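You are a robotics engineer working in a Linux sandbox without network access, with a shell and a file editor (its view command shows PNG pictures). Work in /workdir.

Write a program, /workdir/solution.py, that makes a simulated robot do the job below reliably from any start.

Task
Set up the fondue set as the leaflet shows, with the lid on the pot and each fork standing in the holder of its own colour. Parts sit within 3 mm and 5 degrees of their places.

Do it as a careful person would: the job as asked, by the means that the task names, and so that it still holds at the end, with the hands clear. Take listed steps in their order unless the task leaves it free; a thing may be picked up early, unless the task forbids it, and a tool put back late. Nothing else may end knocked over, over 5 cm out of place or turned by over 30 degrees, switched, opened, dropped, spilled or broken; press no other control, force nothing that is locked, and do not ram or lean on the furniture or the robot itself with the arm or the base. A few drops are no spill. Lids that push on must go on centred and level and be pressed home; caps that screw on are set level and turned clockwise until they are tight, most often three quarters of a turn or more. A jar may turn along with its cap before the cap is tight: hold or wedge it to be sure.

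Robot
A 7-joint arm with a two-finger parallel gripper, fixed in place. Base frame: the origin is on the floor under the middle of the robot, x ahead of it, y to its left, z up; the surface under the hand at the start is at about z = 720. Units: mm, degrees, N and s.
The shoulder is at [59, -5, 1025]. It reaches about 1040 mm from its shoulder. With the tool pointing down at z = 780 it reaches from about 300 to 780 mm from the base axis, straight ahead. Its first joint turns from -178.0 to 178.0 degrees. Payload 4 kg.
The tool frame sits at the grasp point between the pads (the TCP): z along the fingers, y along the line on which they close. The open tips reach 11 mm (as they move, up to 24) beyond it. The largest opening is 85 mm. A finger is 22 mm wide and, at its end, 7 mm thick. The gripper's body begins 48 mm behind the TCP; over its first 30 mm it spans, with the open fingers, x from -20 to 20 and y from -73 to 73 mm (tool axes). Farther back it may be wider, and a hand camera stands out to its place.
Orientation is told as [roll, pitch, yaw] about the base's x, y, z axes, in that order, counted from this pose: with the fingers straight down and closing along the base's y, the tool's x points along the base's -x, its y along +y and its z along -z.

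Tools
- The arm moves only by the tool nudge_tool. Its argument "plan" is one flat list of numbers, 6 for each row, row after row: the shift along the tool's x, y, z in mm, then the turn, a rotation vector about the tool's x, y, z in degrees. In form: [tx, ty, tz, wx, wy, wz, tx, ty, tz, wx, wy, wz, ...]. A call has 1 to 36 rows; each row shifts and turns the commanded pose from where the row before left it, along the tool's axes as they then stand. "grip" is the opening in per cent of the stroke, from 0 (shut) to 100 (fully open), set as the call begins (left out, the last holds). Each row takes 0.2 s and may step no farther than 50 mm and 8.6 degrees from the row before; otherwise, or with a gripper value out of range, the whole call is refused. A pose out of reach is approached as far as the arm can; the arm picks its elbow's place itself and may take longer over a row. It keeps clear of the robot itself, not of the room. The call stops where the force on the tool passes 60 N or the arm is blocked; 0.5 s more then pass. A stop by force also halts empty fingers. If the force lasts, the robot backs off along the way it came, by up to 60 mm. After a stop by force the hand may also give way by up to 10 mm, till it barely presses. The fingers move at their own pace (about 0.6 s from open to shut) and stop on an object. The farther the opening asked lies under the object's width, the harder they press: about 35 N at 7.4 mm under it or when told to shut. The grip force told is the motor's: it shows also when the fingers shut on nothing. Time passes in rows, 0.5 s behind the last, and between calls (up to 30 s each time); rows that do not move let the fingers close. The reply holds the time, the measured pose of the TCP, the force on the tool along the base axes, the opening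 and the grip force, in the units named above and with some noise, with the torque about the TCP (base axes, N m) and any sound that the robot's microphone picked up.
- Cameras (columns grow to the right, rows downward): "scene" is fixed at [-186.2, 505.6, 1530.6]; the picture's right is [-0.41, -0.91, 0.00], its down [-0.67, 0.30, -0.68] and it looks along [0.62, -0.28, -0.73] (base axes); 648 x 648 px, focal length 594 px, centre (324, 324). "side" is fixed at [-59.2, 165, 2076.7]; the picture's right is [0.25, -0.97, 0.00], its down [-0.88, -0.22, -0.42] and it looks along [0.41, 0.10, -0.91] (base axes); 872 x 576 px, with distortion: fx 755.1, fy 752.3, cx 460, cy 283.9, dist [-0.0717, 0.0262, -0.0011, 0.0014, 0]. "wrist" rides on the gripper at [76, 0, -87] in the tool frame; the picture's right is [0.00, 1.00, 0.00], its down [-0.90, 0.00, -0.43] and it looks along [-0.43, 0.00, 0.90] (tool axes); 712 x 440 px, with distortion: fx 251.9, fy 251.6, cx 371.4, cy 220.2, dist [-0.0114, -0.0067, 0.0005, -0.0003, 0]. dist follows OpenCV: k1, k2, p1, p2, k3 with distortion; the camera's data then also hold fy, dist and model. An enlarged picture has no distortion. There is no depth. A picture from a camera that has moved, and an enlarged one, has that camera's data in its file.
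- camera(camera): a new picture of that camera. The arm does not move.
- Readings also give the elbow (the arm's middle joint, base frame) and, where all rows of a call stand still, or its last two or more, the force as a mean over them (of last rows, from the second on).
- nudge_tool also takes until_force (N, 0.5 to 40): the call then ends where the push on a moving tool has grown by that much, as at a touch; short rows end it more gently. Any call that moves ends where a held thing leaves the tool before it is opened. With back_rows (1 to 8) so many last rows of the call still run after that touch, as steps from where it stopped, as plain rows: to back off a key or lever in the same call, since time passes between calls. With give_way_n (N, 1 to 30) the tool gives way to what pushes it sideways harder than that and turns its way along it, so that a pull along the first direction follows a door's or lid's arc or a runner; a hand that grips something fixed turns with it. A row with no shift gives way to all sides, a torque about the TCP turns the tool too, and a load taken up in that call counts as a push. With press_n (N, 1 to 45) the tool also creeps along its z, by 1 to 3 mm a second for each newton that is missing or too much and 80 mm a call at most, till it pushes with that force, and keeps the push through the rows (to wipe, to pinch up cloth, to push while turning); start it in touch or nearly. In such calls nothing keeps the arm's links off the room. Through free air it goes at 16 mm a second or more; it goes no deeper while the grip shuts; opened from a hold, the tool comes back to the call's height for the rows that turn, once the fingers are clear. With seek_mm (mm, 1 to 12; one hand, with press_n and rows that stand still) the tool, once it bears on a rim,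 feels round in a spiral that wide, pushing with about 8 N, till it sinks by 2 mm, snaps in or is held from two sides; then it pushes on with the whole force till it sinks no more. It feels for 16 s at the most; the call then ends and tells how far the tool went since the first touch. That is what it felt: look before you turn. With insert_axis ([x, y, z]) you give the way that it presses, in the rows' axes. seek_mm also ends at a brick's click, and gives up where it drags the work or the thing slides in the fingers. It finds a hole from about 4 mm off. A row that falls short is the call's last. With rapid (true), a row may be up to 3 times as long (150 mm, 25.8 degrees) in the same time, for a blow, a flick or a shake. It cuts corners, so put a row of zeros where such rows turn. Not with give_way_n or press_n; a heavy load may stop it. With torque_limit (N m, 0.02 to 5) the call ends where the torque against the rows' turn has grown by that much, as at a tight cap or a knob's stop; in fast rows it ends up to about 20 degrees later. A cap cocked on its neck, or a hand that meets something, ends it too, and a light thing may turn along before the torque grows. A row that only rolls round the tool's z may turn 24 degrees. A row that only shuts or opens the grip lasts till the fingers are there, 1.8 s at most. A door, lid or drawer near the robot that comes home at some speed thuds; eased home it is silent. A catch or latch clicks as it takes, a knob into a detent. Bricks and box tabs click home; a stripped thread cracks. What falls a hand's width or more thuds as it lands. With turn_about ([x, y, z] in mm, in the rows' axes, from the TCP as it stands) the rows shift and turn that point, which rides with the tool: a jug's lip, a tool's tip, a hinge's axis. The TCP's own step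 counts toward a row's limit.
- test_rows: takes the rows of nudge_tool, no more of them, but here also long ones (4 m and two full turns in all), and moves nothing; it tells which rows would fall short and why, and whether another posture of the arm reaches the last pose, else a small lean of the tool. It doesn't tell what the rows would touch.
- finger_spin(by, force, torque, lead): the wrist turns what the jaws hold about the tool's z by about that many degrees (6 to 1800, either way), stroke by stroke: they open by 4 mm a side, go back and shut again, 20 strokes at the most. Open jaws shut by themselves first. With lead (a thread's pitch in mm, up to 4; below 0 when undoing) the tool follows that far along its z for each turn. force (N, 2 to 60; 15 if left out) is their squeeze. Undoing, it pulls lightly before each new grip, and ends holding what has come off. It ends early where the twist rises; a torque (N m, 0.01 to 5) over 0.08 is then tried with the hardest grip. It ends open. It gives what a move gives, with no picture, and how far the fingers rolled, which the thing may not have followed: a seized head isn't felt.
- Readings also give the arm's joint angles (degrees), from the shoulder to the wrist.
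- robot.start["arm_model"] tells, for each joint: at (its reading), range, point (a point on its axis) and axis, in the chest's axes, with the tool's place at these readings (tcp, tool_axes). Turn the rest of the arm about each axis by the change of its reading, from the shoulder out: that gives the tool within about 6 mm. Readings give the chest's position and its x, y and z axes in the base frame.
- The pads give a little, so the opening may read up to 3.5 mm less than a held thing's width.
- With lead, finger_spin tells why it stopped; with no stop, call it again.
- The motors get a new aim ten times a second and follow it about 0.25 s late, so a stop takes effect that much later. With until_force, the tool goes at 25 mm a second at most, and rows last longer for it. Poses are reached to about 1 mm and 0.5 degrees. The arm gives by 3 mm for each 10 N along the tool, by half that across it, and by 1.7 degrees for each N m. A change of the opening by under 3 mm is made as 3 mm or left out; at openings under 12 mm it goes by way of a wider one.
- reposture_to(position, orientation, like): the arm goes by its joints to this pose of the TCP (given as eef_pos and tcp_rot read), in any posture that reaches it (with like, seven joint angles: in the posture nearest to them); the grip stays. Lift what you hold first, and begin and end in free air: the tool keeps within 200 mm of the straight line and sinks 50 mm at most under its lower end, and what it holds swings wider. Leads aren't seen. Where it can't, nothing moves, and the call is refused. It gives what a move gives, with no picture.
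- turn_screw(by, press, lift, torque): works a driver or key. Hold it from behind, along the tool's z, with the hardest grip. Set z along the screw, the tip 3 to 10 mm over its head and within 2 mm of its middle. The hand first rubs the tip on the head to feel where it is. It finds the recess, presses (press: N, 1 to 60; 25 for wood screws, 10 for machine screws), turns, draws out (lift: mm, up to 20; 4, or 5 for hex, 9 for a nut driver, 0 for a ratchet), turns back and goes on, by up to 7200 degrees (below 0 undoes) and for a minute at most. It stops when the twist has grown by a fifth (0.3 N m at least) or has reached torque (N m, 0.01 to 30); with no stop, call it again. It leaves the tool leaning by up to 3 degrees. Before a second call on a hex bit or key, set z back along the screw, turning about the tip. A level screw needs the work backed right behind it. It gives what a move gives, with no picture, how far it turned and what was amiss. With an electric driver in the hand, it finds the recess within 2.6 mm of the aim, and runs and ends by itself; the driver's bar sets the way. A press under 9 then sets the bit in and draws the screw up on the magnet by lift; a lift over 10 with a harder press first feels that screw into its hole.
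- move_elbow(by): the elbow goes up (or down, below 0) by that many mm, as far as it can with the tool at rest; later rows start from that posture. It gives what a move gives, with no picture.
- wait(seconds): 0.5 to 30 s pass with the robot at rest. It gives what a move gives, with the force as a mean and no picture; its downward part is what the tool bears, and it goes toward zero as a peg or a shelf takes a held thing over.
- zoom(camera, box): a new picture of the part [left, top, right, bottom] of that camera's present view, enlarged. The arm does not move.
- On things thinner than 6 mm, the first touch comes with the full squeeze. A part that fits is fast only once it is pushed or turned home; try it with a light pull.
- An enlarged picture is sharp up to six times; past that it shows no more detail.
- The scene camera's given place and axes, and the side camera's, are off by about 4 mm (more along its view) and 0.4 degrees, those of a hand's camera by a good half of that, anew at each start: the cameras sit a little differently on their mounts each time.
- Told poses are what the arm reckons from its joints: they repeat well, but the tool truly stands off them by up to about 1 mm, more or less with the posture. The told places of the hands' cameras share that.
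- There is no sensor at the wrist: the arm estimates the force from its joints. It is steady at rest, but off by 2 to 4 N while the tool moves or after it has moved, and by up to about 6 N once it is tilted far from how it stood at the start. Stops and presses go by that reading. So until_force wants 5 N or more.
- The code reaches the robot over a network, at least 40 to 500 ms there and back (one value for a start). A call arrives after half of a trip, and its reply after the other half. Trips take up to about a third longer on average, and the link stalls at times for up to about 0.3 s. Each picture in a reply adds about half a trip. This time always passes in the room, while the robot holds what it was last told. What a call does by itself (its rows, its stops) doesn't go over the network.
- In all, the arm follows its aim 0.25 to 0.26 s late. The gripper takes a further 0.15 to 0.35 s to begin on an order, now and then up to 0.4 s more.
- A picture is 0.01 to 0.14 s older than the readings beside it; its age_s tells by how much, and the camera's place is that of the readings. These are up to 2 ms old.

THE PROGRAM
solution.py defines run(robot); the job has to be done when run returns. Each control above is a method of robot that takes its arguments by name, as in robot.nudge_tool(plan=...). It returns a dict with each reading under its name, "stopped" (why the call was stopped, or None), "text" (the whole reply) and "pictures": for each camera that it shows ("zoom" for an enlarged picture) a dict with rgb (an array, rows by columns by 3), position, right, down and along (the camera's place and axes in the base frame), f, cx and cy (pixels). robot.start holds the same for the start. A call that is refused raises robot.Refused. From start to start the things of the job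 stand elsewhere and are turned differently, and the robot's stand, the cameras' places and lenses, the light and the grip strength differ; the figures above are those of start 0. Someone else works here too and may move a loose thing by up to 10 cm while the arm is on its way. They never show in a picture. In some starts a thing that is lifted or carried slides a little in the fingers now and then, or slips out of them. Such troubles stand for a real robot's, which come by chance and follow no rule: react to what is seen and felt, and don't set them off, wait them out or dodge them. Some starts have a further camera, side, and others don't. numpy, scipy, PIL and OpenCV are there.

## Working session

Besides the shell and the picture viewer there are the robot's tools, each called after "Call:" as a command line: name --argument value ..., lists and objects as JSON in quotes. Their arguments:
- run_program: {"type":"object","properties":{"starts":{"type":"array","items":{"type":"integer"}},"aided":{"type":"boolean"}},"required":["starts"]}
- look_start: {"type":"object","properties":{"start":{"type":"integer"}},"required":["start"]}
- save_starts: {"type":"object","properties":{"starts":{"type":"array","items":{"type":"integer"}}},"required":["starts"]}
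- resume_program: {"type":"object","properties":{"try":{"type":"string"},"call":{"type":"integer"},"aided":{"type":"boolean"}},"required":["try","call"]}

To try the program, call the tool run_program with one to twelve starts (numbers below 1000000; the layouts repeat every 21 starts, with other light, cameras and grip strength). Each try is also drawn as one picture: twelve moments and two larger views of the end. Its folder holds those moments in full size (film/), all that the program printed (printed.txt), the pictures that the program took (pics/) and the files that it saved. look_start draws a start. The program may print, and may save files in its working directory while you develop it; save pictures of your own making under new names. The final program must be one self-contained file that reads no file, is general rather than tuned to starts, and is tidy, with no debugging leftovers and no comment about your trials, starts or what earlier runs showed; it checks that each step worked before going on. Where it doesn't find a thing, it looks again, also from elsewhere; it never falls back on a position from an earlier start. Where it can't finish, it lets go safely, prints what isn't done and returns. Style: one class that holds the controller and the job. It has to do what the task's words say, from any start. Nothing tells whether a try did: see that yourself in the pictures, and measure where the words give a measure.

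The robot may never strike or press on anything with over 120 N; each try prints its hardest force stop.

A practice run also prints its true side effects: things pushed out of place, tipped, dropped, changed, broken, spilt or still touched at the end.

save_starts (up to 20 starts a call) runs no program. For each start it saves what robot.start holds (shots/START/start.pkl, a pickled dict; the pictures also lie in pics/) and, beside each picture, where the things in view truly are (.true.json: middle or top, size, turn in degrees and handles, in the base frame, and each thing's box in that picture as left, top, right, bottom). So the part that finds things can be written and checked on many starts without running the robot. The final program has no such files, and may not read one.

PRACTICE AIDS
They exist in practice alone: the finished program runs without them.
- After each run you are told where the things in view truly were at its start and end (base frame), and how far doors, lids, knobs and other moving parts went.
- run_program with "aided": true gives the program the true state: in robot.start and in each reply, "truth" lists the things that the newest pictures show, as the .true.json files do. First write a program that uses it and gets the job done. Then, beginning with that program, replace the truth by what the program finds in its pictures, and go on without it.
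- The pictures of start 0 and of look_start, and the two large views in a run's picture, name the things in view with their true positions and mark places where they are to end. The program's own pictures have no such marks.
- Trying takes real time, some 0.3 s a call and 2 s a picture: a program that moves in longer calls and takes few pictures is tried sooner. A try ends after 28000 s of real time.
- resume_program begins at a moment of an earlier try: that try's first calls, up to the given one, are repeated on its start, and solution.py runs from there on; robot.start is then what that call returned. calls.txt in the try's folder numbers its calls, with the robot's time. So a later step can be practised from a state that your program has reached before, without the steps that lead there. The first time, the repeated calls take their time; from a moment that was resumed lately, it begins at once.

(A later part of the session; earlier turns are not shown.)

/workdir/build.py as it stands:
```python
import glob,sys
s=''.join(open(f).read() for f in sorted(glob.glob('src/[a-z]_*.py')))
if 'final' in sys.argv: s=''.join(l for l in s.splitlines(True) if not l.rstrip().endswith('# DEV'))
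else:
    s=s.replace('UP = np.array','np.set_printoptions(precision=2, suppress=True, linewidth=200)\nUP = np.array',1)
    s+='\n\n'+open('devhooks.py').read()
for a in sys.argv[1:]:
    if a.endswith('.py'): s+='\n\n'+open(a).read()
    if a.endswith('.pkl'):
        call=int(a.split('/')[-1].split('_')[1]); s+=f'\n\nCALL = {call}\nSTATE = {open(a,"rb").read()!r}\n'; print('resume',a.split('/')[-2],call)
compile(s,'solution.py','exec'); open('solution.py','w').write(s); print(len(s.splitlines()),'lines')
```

```bash
cd /workdir && grep -vE "options|way" $(ls -d runs/0* | tail -1)/log.txt | cut -c1-200
```

```text
 253.1 #148   on stack third leg 0.12
 253.1 #148 again third leg [(0.7, [691, 314, 727], 89), (0.7, [691, 314, 727], 88), (0.69, [691, 314, 727], 88), (0.3, [689, 311, 739], 68)] [([691.0, 314.0, 725.0], 90), ([566.0, 280.0, 778.0], 2), 
 271.8 #154   closely third leg 0.73 [691.49 314.47 725.63] TRUE-mine [-0.5 -0.5 -0.6] tilt 90/89.3
 271.8 #154 grasp third leg twist -10.55 lean 0.71 bend 76.0 width 13 cost 20
 286.3 #157   fit third leg [ 0.07  0.01 -0.04  0.02 -0.28  0.02] support 0.67
 286.3 #157    TRUE-mine [-0.5 -0.6 -0.6] tilt 90/89.3
 290.7 #159   gripped 15.6 [ 0.1   0.04  0.07 -0.1  -0.01  0.13] [-0.9, 0.6, -2.2] 40.5
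 292.4 #161   hold SLID [ 0.48  0.01  0.27  2.19 -0.98 -7.01] foot [-4.94  6.31 -2.32] [0.22 0.27 0.3  0.6  0.28 0.23 0.15] 15.6
 292.4 #161    TRUE-mine [-0.  -2.3 -0.4] in tool [-0.6  2.2  0.5] tilt 90/91.0
 292.4 #161 spare [(16, [634.0, 46.0, 725.0], 90), (11, [437.0, 213.0, 725.0], 90), (5, [399.0, 223.0, 725.0], 90), (3, [451.0, 125.0, 725.0], 90)]
 292.4 #161 lower third leg twist -110.69 lean 2.4 bend 43.31
 302.6 #165   hold SLID [ 0.55 -0.07 -0.01  1.66 -0.21 -7.24] foot [-4.75  6.62 -1.41] [0.33 0.4  0.38 0.68 0.31 0.09 0.06] 15.6
 302.6 #165    TRUE-mine [-1.1  0.6 -0.8] in tool [-0.2  1.2  0.9] tilt 89/89.3
 306.8 #167   lowered [-0.06 -1.27 -1.12 -0.11  0.15  0.  ] [-0.6, -0.2, 4.1] [-0.04, -0.01, 0.02] -66.8
 320.3 #175   closely third leg 0.74 [596.29  15.97 725.57] TRUE-mine [-1.3  0.  -0.6] tilt 90/89.7
 320.3 #175 UNSEATED third leg [ 18.   149.79  -4.08 -72.1   64.74 -66.3 ] TRUE-mine [-1.3  0.  -0.6] tilt 90/89.7
 320.3 #175 grasp third leg twist -102.61 lean 45.18 bend 58.09 width 13 cost 20
 337.3 #178   fit third leg [-0.42 -0.11  2.59 -0.12 -0.38  0.1 ] support 0.73
 337.3 #178    TRUE-mine [-0.2  2.5 -0.6] tilt 90/89.8
 343.0 #181   gripped 13.6 [-1.62  0.71 -0.73 -0.06 -0.28  0.42] [-0.1, -0.5, 1.0] 41.2
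 344.8 #183   hold SLID [-0.07 -0.27 -0.33 -0.11 -2.99 -5.  ] foot [-7.01  2.64 -1.92] [0.37 0.31 0.45 0.27 0.19 0.11 0.13] 13.6
 344.8 #183    TRUE-mine [-1.5  0.8 -2.9] in tool [1.7 1.6 2.3] tilt 90/94.1
 344.8 #183 lower third leg twist -58.71 lean 53.18 bend 73.46
 353.3 #187   hold SLID [ 0.91 -0.1  -1.18 -2.09  0.98 -6.22] foot [-2.58  5.45  0.87] [0.46 0.74 0.73 0.73 0.73 0.32 0.23] 13.6
 353.3 #187    TRUE-mine [-0.3 -2.4 -3.2] in tool [-1.7  0.4  3.5] tilt 4/4.4
 353.3 #188   fit base [-0.19  0.41  0.26 -0.02  0.06 -0.11] support 0.75
 359.1 #190    STOP stopped in row 11: the force on the tool changed by as much as was ask [516.6, 175.1, 807.2] [-2.8, -2.0, -1.7] 13.6
 359.1 #190   lowered [ 0.32  0.29  2.25  0.42 -0.21 -0.1 ] [-2.8, -2.0, -1.7] [0.25, -0.5, 0.24] -66.5
 362.0 #193   fit third leg [-0.37 -0.45  0.05 -0.33  2.45  1.08] support 0.62
 362.0 #193 placed third leg [-0.05 -0.14  0.19  0.04  2.22  0.98] TRUE-mine [-0.5 -0.6 -0.3] tilt 2/2.2
```

```bash
cd /workdir && python3 build.py final && wc -l solution.py && awk 'length>120' solution.py; grep -nE "DEV|self\.log|self\.draw|truly|pickle|open\(|checkpoint|truth" solution.py; python3 /tmp/unused.py; python3 -c "import ast;ast.parse(open('solution.py').read())" && cp solution.py final_v3.py && ls
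```

```text
1672 lines
1672 solution.py
unused global ['__init__']
undefined set()
self attrs undefined set() never read set()
base_ex.py
build.py
cal0.npy
cal0b.npy
dev.py
devhooks.py
diag.py
diag2.py
e1.py
e2.py
e3.py
e4.py
ev.sh
exp
final_v1.py
final_v2.py
final_v3.py
lg.sh
m1.py
m2.py
m3.py
m4.py
m5.py
m6.py
m7.py
m8.py
mont.py
ov.py
pics
plan.txt
plan_test.py
pt2.py
runs
shots
solution.py
src
src_t
src_v1
src_v2
src_v3
start0
sub.py
t1.py
t10.py
t11.py
t12.py
t13.py
t14.py
t15.py
t16.py
t17.py
t2.py
t20.py
t21.py
t22.py
t23.py
t24.py
t25.py
t26.py
t27.py
t28.py
t29.py
t3.py
t30.py
t31.py
t4.py
t40.py
t41.py
t42.py
t43.py
t44.py
t5.py
t6.py
t7.py
t8.py
t9.py
v
vis.py
```

```bash
cd /workdir && sed -n 1,560p solution.py
```

```text
"""Sets up the fondue set: burner, legs, ring, pot, lid and forks, in the leaflet's order.

Every thing is modelled from a few turned or extruded solids. The models are found in the hand
camera's pictures, fitted to their edges, and also serve to keep the hand clear of the other things.
Poses are 4 x 4 matrices in the robot's base frame; units are mm, degrees and N.
"""
from contextlib import suppress
from functools import lru_cache
from itertools import product
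from types import SimpleNamespace

import cv2
import numpy as np
from numpy.linalg import inv, norm
from scipy.ndimage import label
from scipy.optimize import least_squares, linear_sum_assignment
from scipy.spatial import ConvexHull, cKDTree
from scipy.spatial.transform import Rotation

# ---------------------------------------------------------------- poses

UP = np.array([0.0, 0.0, 1.0])


def shift(x=0.0, y=0.0, z=0.0):
    pose = np.eye(4)
    pose[:3, 3] = x, y, z
    return pose


def turn(axes, degrees):
    pose = np.eye(4)
    pose[:3, :3] = Rotation.from_euler(axes, degrees, degrees=True).as_matrix()
    return pose


def motion(step):
    """The pose of a shift (mm) and a rotation vector (degrees)."""
    pose = shift(*step[:3])
    pose[:3, :3] = Rotation.from_rotvec(step[3:6], degrees=True).as_matrix()
    return pose


def step_of(pose):
    return np.r_[pose[:3, 3], Rotation.from_matrix(pose[:3, :3]).as_rotvec(degrees=True)]


def apply(pose, points):
    return np.asarray(points, float) @ pose[:3, :3].T + pose[:3, 3]


def unit(vectors):
    return vectors / (norm(vectors, axis=-1, keepdims=True) + 1e-12)


def wrap(degrees, period=360.0):
    return (degrees + period / 2) % period - period / 2


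def bearing(vector):
    return np.degrees(np.arctan2(vector[1], vector[0]))


def heading(degrees):
    return turn("z", degrees)[:3, 0]


def angle_between(a, b):
    return np.degrees(np.arctan2(norm(np.cross(a, b)), a @ b))


def swing(a, b):
    """The shortest turn that takes direction a to direction b."""
    return motion(np.r_[0, 0, 0, unit(np.cross(a, b)) * angle_between(a, b)])


def tilt_of(pose):
    return angle_between(pose[:3, 2], UP)


def yaw_of(pose):
    return bearing((swing(pose[:3, 2], UP) @ pose)[:3, 0])


def level(position, yaw=0.0):
    return shift(*position) @ turn("z", yaw)


def raised(pose, height):
    return shift(z=height) @ pose


FINGERS_DOWN = turn("y", 180)


def hand_pose(position, yaw, lean=0.0):
    """The tool pointing down, leaning its fingers toward the camera's side by lean."""
    return level(position, yaw) @ FINGERS_DOWN @ turn("y", lean)


# ---------------------------------------------------------------- solids


def solid(outline, half, frame, tint, seen):
    """An outline turned about z (half is None), or extruded along z by half to either side."""
    corners = np.array(outline, float)
    sides = np.roll(corners, -1, 0) - corners
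    if np.sum(corners[:, 0] * sides[:, 1] - corners[:, 1] * sides[:, 0]) < 0:
        return solid(corners[::-1], half, frame, tint, seen)
    body = SimpleNamespace(corners=corners, sides=sides, normals=unit(sides[:, ::-1] * [1, -1]), half=half,
                           frame=np.eye(4) if frame is None else frame, tint=tint, seen=seen)
    skin = skin_of(body)
    body.skin = apply(body.frame, skin)
    body.centre = (body.skin.min(0) + body.skin.max(0)) / 2
    body.radius = norm(body.skin - body.centre, axis=1).max() + 1
    return body


def lathe(outline, tint=None, frame=None, seen=True):
    return solid(outline, None, frame, tint, seen)


def prism(outline, half, tint=None, frame=None, seen=True):
    return solid(outline, half, frame, tint, seen)


def tube(inner, outer, low, high, tint=None, frame=None, seen=True):
    return lathe([(inner, low), (outer, low), (outer, high), (inner, high)], tint, frame, seen)


def box(xs, ys, zs, tint=None, frame=np.eye(4), seen=True):
    outline = [(xs[0], ys[0]), (xs[1], ys[0]), (xs[1], ys[1]), (xs[0], ys[1])]
    return prism(outline, abs(zs[1] - zs[0]) / 2, tint, frame @ shift(z=np.mean(zs)), seen)


def spread(length, spacing, least=1, most=200):
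    count = int(np.clip(np.ceil(length / spacing), least, most))
    return (np.arange(count) + 0.5) / count


def encloses(body, points):
    a, b = body.corners, body.corners + body.sides
    x, y = points[:, :1], points[:, 1:2]
    crossing = a[:, 0] + (y - a[:, 1]) * body.sides[:, 0] / (body.sides[:, 1] + 1e-12)
    return (((a[:, 1] > y) != (b[:, 1] > y)) & (x < crossing)).sum(1) % 2 == 1


def skin_of(body):
    """Points spread over the surface, in the solid's own frame."""
    spacing = max(3.0, np.ptp(body.corners, axis=0).max() / 40)
    rim = np.vstack([corner + np.outer(np.linspace(0, 1, int(norm(side) / spacing) + 2)[:-1], side)
                     for corner, side in zip(body.corners, body.sides)])
    if body.half is None:
        rounds = [(r, z, 2 * np.pi * spread(2 * np.pi * r, spacing, most=300)) for r, z in rim]
        return np.vstack([np.c_[r * np.cos(a), r * np.sin(a), np.full(len(a), z)] for r, z, a in rounds])
    low, high = body.corners.min(0), body.corners.max(0)
    grid = np.mgrid[low[0] + 1:high[0]:spacing, low[1] + 1:high[1]:spacing].reshape(2, -1).T
    face = grid[encloses(body, grid)]
    layers = [(rim, z) for z in np.linspace(-body.half, body.half, int(2 * body.half / spacing) + 2)]
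    return np.vstack([np.c_[flat, np.full(len(flat), z)]
                      for flat, z in layers + [(face, -body.half), (face, body.half)]])


def first_hit(body, eye, rays):
    """How far each ray from the eye runs before it meets the solid, all in the solid's own frame."""
    (x0, y0), (dx, dy) = body.corners.T, body.sides.T
    with np.errstate(divide="ignore", invalid="ignore"):
        if body.half is None:
            flat = np.abs(dy) < 1e-9
            slope = np.where(flat, 0, dx / dy)
            start, growth = x0 + slope * (eye[2] - y0), slope * rays[:, 2:]
            a = np.sum(rays[:, :2] ** 2, 1)[:, None] - growth ** 2
            b = (rays[:, :2] @ eye[:2])[:, None] - start * growth
            root = np.sqrt(b * b - a * (eye[:2] @ eye[:2] - start ** 2))
            runs = np.where(flat, (y0 - eye[2]) / rays[:, 2:], np.stack([-b - root, -b + root]) / a)
            radius = np.hypot(eye[0] + runs * rays[:, :1], eye[1] + runs * rays[:, 1:2])
            share = np.where(flat, (radius - x0) / dx, (eye[2] + runs * rays[:, 2:] - y0) / dy)
            return np.where((share >= 0) & (share <= 1) & (runs > 0), runs, np.inf).min((0, 2))
        cross = rays[:, :1] * dy - rays[:, 1:2] * dx
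        runs = ((x0 - eye[0]) * dy - (y0 - eye[1]) * dx) / cross
        share = ((x0 - eye[0]) * rays[:, 1:2] - (y0 - eye[1]) * rays[:, :1]) / cross
        met = (share >= 0) & (share <= 1) & (runs > 0) & (np.abs(eye[2] + runs * rays[:, 2:]) <= body.half)
        cap = (np.copysign(body.half, eye[2]) - eye[2]) / rays[:, 2]
        capped = (cap > 0) & encloses(body, eye[:2] + cap[:, None] * rays[:, :2])
        return np.minimum(np.where(met, runs, np.inf).min(1), np.where(capped, cap, np.inf))


def in_sight(points, eye, things):
    """Which points the eye sees past the things, given as (solids, pose)."""
    rays, lengths = unit(points - eye), norm(points - eye, axis=1)
    free = np.ones(len(points), bool)
    for solids, pose in things:
        for body in solids:
            offset = apply(pose, body.centre) - eye
            near = free & (offset @ offset - (rays @ offset) ** 2 < body.radius ** 2)
            if near.any():
                back = inv(pose @ body.frame)
                free[near] = first_hit(body, apply(back, eye), rays[near] @ back[:3, :3].T) > lengths[near] - 0.6
    return free


def edges_of(body, eye):
    """The creases and outlines that the eye may see, as rows of point, direction and whether it is an outline.

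    The directions run clockwise round the solid as the eye sees it.
    """
    found = []

    def add(points, direction, one, other, outline=False):
        sight = eye - points
        front = np.sum(sight * one, 1) > 0, np.sum(sight * other, 1) > 0
        outline = outline | (front[0] != front[1])
        crease = front[0] & (np.sum(np.atleast_2d(one * other), 1) < 0.93)
        sense = np.where(np.sum(np.cross(direction, sight) * (one + other), 1) > 0, 1, -1)
        found.append(np.c_[points, sense[:, None] * direction, outline][outline | crease])

    for corner, side, normal, before in zip(body.corners, body.sides, body.normals, np.roll(body.normals, 1, 0)):
        along = corner + np.outer(spread(norm(side), 2.5, most=30), side)
        if body.half is not None:
            normal, before = np.r_[normal, 0], np.r_[before, 0]
            for sign in (-1, 1):
                add(np.c_[along, np.full(len(along), sign * body.half)], unit(np.r_[side, 0]), normal, sign * UP)
            heights = (2 * spread(2 * body.half, 2.5, most=30) - 1) * body.half
            add(np.r_[corner, 0] + np.outer(heights, UP), UP, normal, before)
            continue
        if corner[0] > 0.5:
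            a = 2 * np.pi * spread(2 * np.pi * corner[0], 2.5, 10, 96)
            out = np.c_[np.cos(a), np.sin(a), 0 * a]
            add(corner[0] * out + corner[1] * UP, np.cross(UP, out),
                normal[0] * out + normal[1] * UP, before[0] * out + before[1] * UP)
        if normal[0] > 0.1 and norm(side) > 2.4:
            cosine = (corner[0] + normal[1] / normal[0] * (corner[1] - eye[2])) / (np.hypot(*eye[:2]) + 1e-9)
            for sign in (-1, 1) if abs(cosine) < 1 else ():
                out = heading(bearing(eye) + sign * np.degrees(np.arccos(cosine)))
                add(np.outer(along[:, 0], out) + np.outer(along[:, 1], UP), unit(side[0] * out + side[1] * UP),
                    out, out, True)
    return np.vstack(found)


def visible_edges(solids, pose, eye, others=()):
    """Points and directions of a thing's edges in sight of the eye, and which of them are outlines."""
    found = []
    for body in solids:
        if body.seen:
            frame = pose @ body.frame
            rows = edges_of(body, apply(inv(frame), eye))
            found.append(np.c_[apply(frame, rows[:, :3]), rows[:, 3:6] @ frame[:3, :3].T, rows[:, 6]])
    rows = np.vstack(found)
    rows = rows[in_sight(rows[:, :3], eye, [(solids, pose), *others])]
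    return rows[:, :3], rows[:, 3:6], rows[:, 6]


def visible_tints(solids, pose, eye, others=()):
    """For each tint of a thing, the points of that tint in sight of the eye."""
    found = {}
    for tint in dict.fromkeys(body.tint for body in solids if body.tint):
        points = apply(pose, np.vstack([body.skin for body in solids if body.tint == tint]))
        points = points[::len(points) // 1500 + 1]
        found[tint] = points[in_sight(points, eye, [(solids, pose), *others])]
    return found


def cloud_of(solids):
    return np.vstack([body.skin for body in solids])


# ---------------------------------------------------------------- the kit and the hand

TABLE = 720.0
UPRIGHT = turn("x", 90)
PLATE_RADIUS, PLATE_TOP = 117.9, 9.2
HOLDER_TOP = 59.0
HOLDERS = [level(102 * heading(a)) for a in (-50, -25, 0, 230, 205, 180)]
SOCKETS = [level(62 * heading(a) + PLATE_TOP * UP, a) for a in (270, 30, 150)]
POCKETS = [shift(0, y, 11) for y in (-52, 0, 52)]
BLOCK_HOLES = [shift(x, y, 46) for x in (-43, 0, 43) for y in (-22, 22)]
FORK_TINTS = ("red", "orange", "yellow", "green", "blue", "white")


def socket(frame, tint, length, width, height):
    walls = [box((s * length, s * (length + 4)), (-width - 4, width + 4), (0, height), tint, frame, False)
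             for s in (-1, 1)]
    return walls + [box((-length, length), (s * width, s * (width + 4)), (0, height), tint, frame, False)
                    for s in (-1, 1)]


def fork_solids(tint):
    handle = [(0, 92), (4.1, 92), (6.1, 99.5), (6.55, 140), (6.45, 160), (4.5, 165), (0, 165)]
    return [lathe(handle, tint), tube(0, 2.35, 21, 92), tube(0, 3.1, 0, 23, seen=False)]


SOLIDS = {
    "base": [tube(0, PLATE_RADIUS, 0, PLATE_TOP, "iron"),
             lathe([(27.4, PLATE_TOP), (31.9, PLATE_TOP), (31.9, 16.2), (29.5, 16.2), (27.4, 14)], "iron"),
             *[lathe([(4, PLATE_TOP), (8.9, PLATE_TOP), (8.9, HOLDER_TOP), (6.55, HOLDER_TOP), (4, 56)], None, at)
               for at in HOLDERS],
             *[wall for at in SOCKETS for wall in socket(at, None, 8.2, 5.2, 18)]],
    "cup": [lathe([(0, 0), (25.5, 0), (27, 1.5), (27, 26.5), (25.5, 27.8), (24, 27.8), (24, 3.5), (0, 3.5)])],
    "tin": [lathe([(0, 0), (20.8, 0), (22.6, 2.6), (22.6, 33.4), (20.8, 36.2), (0, 36.2)]),
            tube(0, 18.35, 36.2, 36.5, "gel")],
    "collar": [lathe([(23, 0), (26.7, 0), (26.7, 9.8), (25, 17.2), (12, 17.2), (12, 13), (23, 13)], "brass"),
               *[tube(0, 2.15, 17.2, 17.3, None, level(18.3 * heading(a))) for a in range(0, 360, 30)]],
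    "leg": [prism([(-6.4, 0), (6.4, 0), (8, 2), (8, 20), (13, 32), (23.5, 48), (25.5, 62), (18.5, 76), (18.5, 85),
                   (1.5, 85), (4, 77), (12, 62), (10, 48), (-1.5, 32), (-8, 20), (-8, 2)], 5, "iron", UPRIGHT),
            lathe([(0, 85), (3.5, 85), (3.5, 93.7), (1, 98), (0, 98)], "iron", shift(10))],
    "ring": [lathe([(51.4, 0), (64.5, 0), (64.5, 9.8), (53.6, 9.8), (51.4, 7.6)], "iron"),
             *[tube(4, 10.3, 0, 10, "iron", level(72 * heading(a))) for a in (30, 150, 270)]],
    "pot": [lathe([(0, 6), (58.5, 6), (63, 12), (65.5, 35), (66, 62), (63, 62), (62.5, 35), (60, 13), (0, 13)]),
            tube(0, 50.5, 0, 6), tube(0, 52, 13, 13.5, "cream", seen=False),
            *[prism([(64, -17.5), (83, -14.5), (86, -11.5), (86, 11.5), (83, 14.5), (64, 17.5)], 3.7, "red",
                    level(49.8 * UP, a)) for a in (0, 180)]],
    "lid": [lathe([(0, 6), (66, 6), (66, 9), (50, 14), (20, 18), (0, 18)], "red"), tube(0, 61, 0, 6),
            lathe([(0, 18), (8, 18), (8, 27), (14.8, 29), (14.8, 37.5), (12.5, 40.6), (0, 40.6)], "iron")],
    "rack": [box((-30, 30), (-75, 75), (0, 10.5), "wood"),
             *[wall for at in POCKETS for wall in socket(at, None, 8.8, 5.8, 14)]],
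    "block": [box((-60, 60), (-36, 36), (0, 46), "wood"), *[tube(0, 4.2, 0, 0.1, None, at) for at in BLOCK_HOLES]],
    "leaflet": [box((-210, 210), (0, 25), (0, 1), "paper"), box((-210, 210), (-25, 0), (0, 1), "table", seen=False),
                box((-210, 210), (0, 2), (0, 320), None, turn("x", -22), False)],
    "fork": fork_solids(None),
    **{tint + " fork": fork_solids(tint) for tint in FORK_TINTS},
}
LEGS = ("first leg", "second leg", "third leg")
FORKS = tuple(tint + " fork" for tint in FORK_TINTS)
SOLIDS.update(dict.fromkeys(LEGS, SOLIDS["leg"]))
STOCK = {"rack": "leg", "block": "fork"}

# How a thing is looked for on the table: the height of its telling face, and the turn after which it repeats.
FACES = {"base": (PLATE_TOP, 0), "cup": (28, 0), "tin": (36, 0), "collar": (17, 30), "ring": (10, 120),
         "pot": (58, 180), "lid": (9, 0), "rack": (10.5, 180), "block": (46, 180), "leaflet": (1, 360)}

# Hue and its tolerance, range of saturation, and range of brightness against the table's.
TINTS = {"table": (140, 35, 0.14, 0.45, -9, 9), "iron": (0, 180, 0, 0.22, -9, -0.4),
         "paper": (0, 180, 0, 0.12, -0.45, 9), "white": (0, 180, 0, 0.15, -0.8, 9),
         "cream": (-68, 40, 0.06, 0.3, -0.6, 9), "wood": (-58, 25, 0.17, 0.6, -1.3, 9),
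         "brass": (-78, 22, 0.3, 9, -9, 9), "gel": (166, 20, 0.3, 9, -9, 9),
         "red": (-2, 19, 0.3, 9, -9, 9), "orange": (-42, 20, 0.3, 9, -9, 9), "yellow": (-82, 19, 0.45, 9, -9, 9),
         "green": (-146, 30, 0.25, 9, -9, 9), "blue": (122, 22, 0.38, 9, -9, 9)}
TABLE_CHROMA = np.array([-0.20, 0.17])

MOUNT = shift(75.6, 0, -87.4) @ turn("zy", [90, -25.5])
SHOULDER = np.array([60.0, 0.0, 1025.0])
UPPER_ARM, FOREARM, WRIST_LENGTH = 420.8, 314.3, 309.5
FULL_OPENING = 85.0

HAND_BODY = [box((-20, 20), (-42, 42), (-100, -48)), tube(0, 40, -320, -100)]
HAND_FITTINGS = [box((-56, -30), (-18, 18), (-123, -84)), box((38, 80), (-46, 46), (-168, -140)),
                 box((62, 99), (-20, 20), (-117, -82))]


def finger_reach(opening):
    """How far the tips stand beyond the TCP."""
    return np.sqrt(57.15 ** 2 - (opening / 2 - 6.2) ** 2) - 33.15


@lru_cache(maxsize=None)
def hand_solids(opening):
    h, t = opening / 2, finger_reach(opening)
    knuckle = np.array([60 + 0.17 * opening, -68 - 0.29 * opening])
    pad = [(h, t), (h + 7, t), (h + 7, t - 6), (h + 13, t - 8), (h + 13, t - 38), (h, t - 38)]
    link = [(h + 1, t - 38), (h + 14, t - 38), (h + 32, t - 47), knuckle, knuckle - [8, 8], (30, -96), (6, -72)]
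    sides = [turn("xz", [90, 90 * sign]) for sign in (-1, 1)]
    return HAND_BODY + [prism(part, half, None, side) for side in sides for part, half in ((pad, 11), (link, 16))]


@lru_cache(maxsize=None)
def hand_cloud(opening):
    points = cloud_of(hand_solids(opening) + HAND_FITTINGS)
    return np.vstack([thinned(points[points[:, 2] > -45], 4.0), thinned(points[points[:, 2] <= -45], 8.0)])


@lru_cache(maxsize=None)
def thing_cloud(kind):
    return thinned(cloud_of(SOLIDS[kind]), 3.0)


def kind_of(name):
    return name.split()[-1]


def thinned(points, cell):
    return points[np.unique(np.floor(points / cell), axis=0, return_index=True)[1]]


def grasp_of(pose, width, cost=0.0):
    """The tool's pose in a part's frame, the part's width there, and how much this grasp is a makeshift."""
    return SimpleNamespace(pose=pose, width=width, cost=cost)


def pinch(point, yaw, lean, width, cost=0.0, frame=np.eye(4)):
    """A grasp with the lowest corner of the fingertips at the height of the point."""
    tips = np.array(point) + 11 * abs(np.sin(np.radians(lean))) * UP
    return grasp_of(frame @ hand_pose(tips, yaw, lean) @ shift(z=-finger_reach(width)), width, cost)


def across(tips, width, leans=(0, 12, 24, -12), cost=0.0):
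    return [pinch(tips * UP, yaw, lean, width, cost) for yaw in range(0, 360, 15) for lean in leans]


def by_wall(radius, tips, width, angles, leans, cost=0.0):
    return [pinch(radius * heading(a) + tips * UP, a + side, lean, width, cost)
            for a in angles for side in (-90, 90) for lean in leans]


def lying(height, frame):
    """A part's pose on its side, with its top toward -x and the origin of the frame at that height."""
    return shift(z=height) @ turn("y", -90) @ inv(frame)


def askew(rest, places, tips, width, leans, cost=0.0):
    """Grasps of a lying part that lean toward its top, so that the hand can set it upright."""
    return [pinch([x + min(lean / 4, 7.5), 0, tips], yaw, sign * lean, width, cost, inv(rest))
            for x in places for yaw, sign in ((0, -1), (180, 1)) for lean in leans]


def by_ends(length, tips):
    """Grasps of a round part that lies on its side with its x axis up, the tips that far over its own axis."""
    return [pinch(tips * UP, yaw, 0, length, 25, level(length / 2 * UP, roll) @ turn("y", 90))
            for yaw in (-90, 90) for roll in (0, -20, 20, -40, 40)]


def handling(grasps, margin, standoff, depth, spin):
    """How a part is handled: its grasps, how much wider the fingers open for them and from how far they
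    approach, how deep the part goes into its seat, and the turn after which it fits the seat again.
    """
    return SimpleNamespace(grasps=grasps, margin=margin, standoff=standoff, depth=depth, spin=spin)


# The poses in which a part may lie after a fall, and the height of its outline there.
FALLEN = {"cup": [(lying(27, shift(z=17)), 27)], "tin": [(lying(22.6, shift(z=31)), 22.6)],
          "fork": [(lying(6.5, shift(z=135)), 6.5)],
          "leg": [(lying(height, shift(17.75, 0, 55) @ turn("zy", angles)), face) for angles, height, face in
                  (((-90, 8), 5, 10), ((90, 8), 5, 10), ((0, 8), 20.4, 21), ((180, 15), 7.4, 19))]}


def leg_grasps():
    """By the top, best with the camera inside the bow, where it sees the foot; a lying leg by any straight piece."""
    grasps = [grasp_of(hand_pose([12, 0, 84], 0, -lean), 10) for lean in (0, 10, 20, 30)]
    grasps += [grasp_of(hand_pose([12, 0, 84], 180, lean), 10, 45) for lean in (0, 20, 30)]
    leans = (-30, -15, 0, 25, 35, 45, 55)
    for (flat, _), (on_edge, _), side in zip(FALLEN["leg"][:2], FALLEN["leg"][2:], (-90, 90)):
        grasps += askew(flat, [0], 1.5, 14, leans) + askew(lying(5, level(11 * UP, side)), [0], 1.5, 16, leans[:5], 10)
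        for x, z, slant, width in ((8.6, 36, 32, 13), (15, 69, -27, 13), (10.5, 81, 0, 16)):
            rest = lying(5, shift(x, 0, z) @ turn("zy", [side, slant]))
            grasps += askew(rest, [0], 1.5, width, (-45, -25, 0, 25, 45), 20)
        grasps += askew(on_edge, [0], 3, 10, leans) + askew(on_edge, [-25, 40], 3, 10, leans, 10)
    return grasps


HANDLING = {
    "cup": handling(across(11, 54) + across(11, 54, (36, -24, -36), 20)
                    + by_wall(24.2, 12, 6, range(0, 360, 30), (0, 18, -18, 36, -36), 30)
                    + askew(FALLEN["cup"][0][0], [-3], 17, 54, (0, 35, 45, 55)) + by_ends(28, 10), 22, 45, 7, 15),
    "tin": handling(across(26.5, 45) + askew(FALLEN["tin"][0][0], [-11], 13, 45, (0, 45, 55)) + by_ends(36, 4),
                    24, 40, 25, 15),
    "collar": handling(across(2.5, 53), 22, 45, 13, 30),
    "leg": handling(leg_grasps(), 18, 55, 18, 360),
    "ring": handling(by_wall(66.2, 1.3, 32, (30, 150, 270), (-12, 0, 12))
                     + by_wall(58, 1.3, 14, (90, 210, 330), (-12, 0, 12), 40), 20, 45, 13, 120),
    "pot": handling(by_wall(64.3, 31, 5, [*range(40, 141, 10), *range(220, 321, 10)], (-24, -12, 0, 12, 24)),
                    25, 60, 6, 180),
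    "lid": handling(across(22, 30), 26, 45, 6, 15),
    "fork": handling(across(128, 13, [0]) + askew(FALLEN["fork"][0][0], [0, -18, 18], 1.2, 13, (0, 22, 34, 46))
                     + askew(FALLEN["fork"][0][0], [60, 80, 100], 1.2, 5, (0, -25, -45), 10), 15, 60, 50, 15),
}

# What centres each part, and the part's pose from there, its height counted from the table.
SEATS = {"cup": ("base", shift(z=PLATE_TOP)), "tin": ("cup", shift(z=12.7)), "collar": ("tin", shift(z=36.5)),
         **{name: ("base", at) for name, at in zip(LEGS, SOCKETS[1:] + SOCKETS[:1])},
         "ring": ("base", shift(z=94.2)), "pot": ("ring", level(98.2 * UP, 90)), "lid": ("pot", shift(z=154.2))}


# ---------------------------------------------------------------- pictures

SWELL = 0.12
SURE, LIKELY, FAINT = 0.4, 0.35, 0.28


def view_of(picture, camera, hand=()):
    """A picture with the pose of its camera, and the hand where that may hide things."""
    rgb = picture["rgb"].astype(np.float32)
    tones = cv2.GaussianBlur(np.sqrt(rgb + 8), (0, 0), 0.7)
    grain = np.median(norm(tones[::3, 2:] - tones[::3, :-2], axis=2))
    logs = np.log(cv2.GaussianBlur(rgb, (0, 0), 1.0) + 6)
    colour = np.dstack([logs[..., 0] - logs[..., 1], logs[..., 2] - logs[..., 1], logs.mean(2)])
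    return SimpleNamespace(camera=camera, hand=list(hand), tones=tones, colour=colour, grain=max(grain, 0.04),
                           heeded=np.ones(rgb.shape[:2], np.float32),
                           **lens_of(picture))


def lens_of(picture):
    return dict(focal=np.array([picture["f"], picture.get("fy", picture["f"])]),
                centre=np.array([picture["cx"], picture["cy"]]) - 0.5,
                dist=picture.get("dist", np.zeros(5)), size=np.array(picture["rgb"].shape[1::-1]))


def told_camera(picture):
    pose = shift(*picture["position"])
    pose[:3, :3] = Rotation.from_matrix(np.c_[picture["right"], picture["down"], picture["along"]]).as_matrix()
    return pose


def project(view, points):
    """The pixels of the points, and which of them lie in the picture."""
    local = apply(inv(view.camera), points)
    depth = np.maximum(local[..., 2], 1.0)
    x, y = local[..., 0] / depth, local[..., 1] / depth
    k1, k2, p1, p2, k3 = view.dist
    r = np.minimum(x * x + y * y, 3.0)
    gain = 1 + r * (k1 + r * (k2 + r * k3))
    pixels = view.centre + view.focal * np.stack([x * gain + 2 * p1 * x * y + p2 * (r + 2 * x * x),
                                                  y * gain + 2 * p2 * x * y + p1 * (r + 2 * y * y)], -1)
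    return pixels, (local[..., 2] > 1) & np.all((pixels > 1) & (pixels < view.size - 2), -1)


def sample(image, pixels):
    grid = pixels.astype(np.float32)
    values = cv2.remap(image, grid if grid.ndim == 3 else grid[None], None, cv2.INTER_LINEAR,
                       borderMode=cv2.BORDER_REPLICATE)
    return values if grid.ndim == 3 else values[0]


def has_tint(colour, tint):
    hue, tolerance, pale, deep, dark, bright = TINTS[tint]
    a, b, light = np.moveaxis(colour, -1, 0)
    saturation = np.hypot(a, b)
    return ((np.abs(wrap(np.degrees(np.arctan2(b, a)) - hue)) <= tolerance)
            & (saturation >= pale) & (saturation <= deep) & (light >= dark) & (light <= bright))


def table_colour(view):
    """The table is the bluest large surface in a wide view."""
    colour = cv2.blur(view.colour, (9, 9))[::4, ::4].reshape(-1, 3)
    blueness = colour[:, 1] - colour[:, 0]
    return np.median(colour[blueness > np.percentile(blueness, 92) - 0.12], 0)


def balance(view, table):
    """Takes the colour cast out of a view, and counts its brightness from the table's."""
    view.colour -= np.r_[table[:2] - TABLE_CHROMA, table[2]].astype(np.float32)
    thin = view.colour[::4, ::4]
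    lights = thin[has_tint(thin, "table"), 2]
    if len(lights) > 0.08 * thin[..., 2].size:
        view.colour[..., 2] -= np.percentile(lights, 60)
    return view


def apart_from(view, things):
    """The view without the edges that the known things account for."""
    heeded, eye = np.ones_like(view.heeded), view.camera[:3, 3]
    for solids, pose in things:
        points, directions, _ = visible_edges(solids, pose, eye)
        ends, inside = project(view, points[:, None] + directions[:, None] * [[-3], [3]])
        breadth = int(2 + 2 * view.focal[0] / norm(pose[:3, 3] - eye))
        cv2.polylines(heeded, list(np.round(ends[inside.any(1)]).astype(np.int32)), False, 0, breadth)
    return SimpleNamespace(**{**vars(view), "heeded": heeded})


def colours_at(points, views, things):
    """The colours that the views show at those of the points that are in sight."""
    found = [np.zeros((0, 3))]
```

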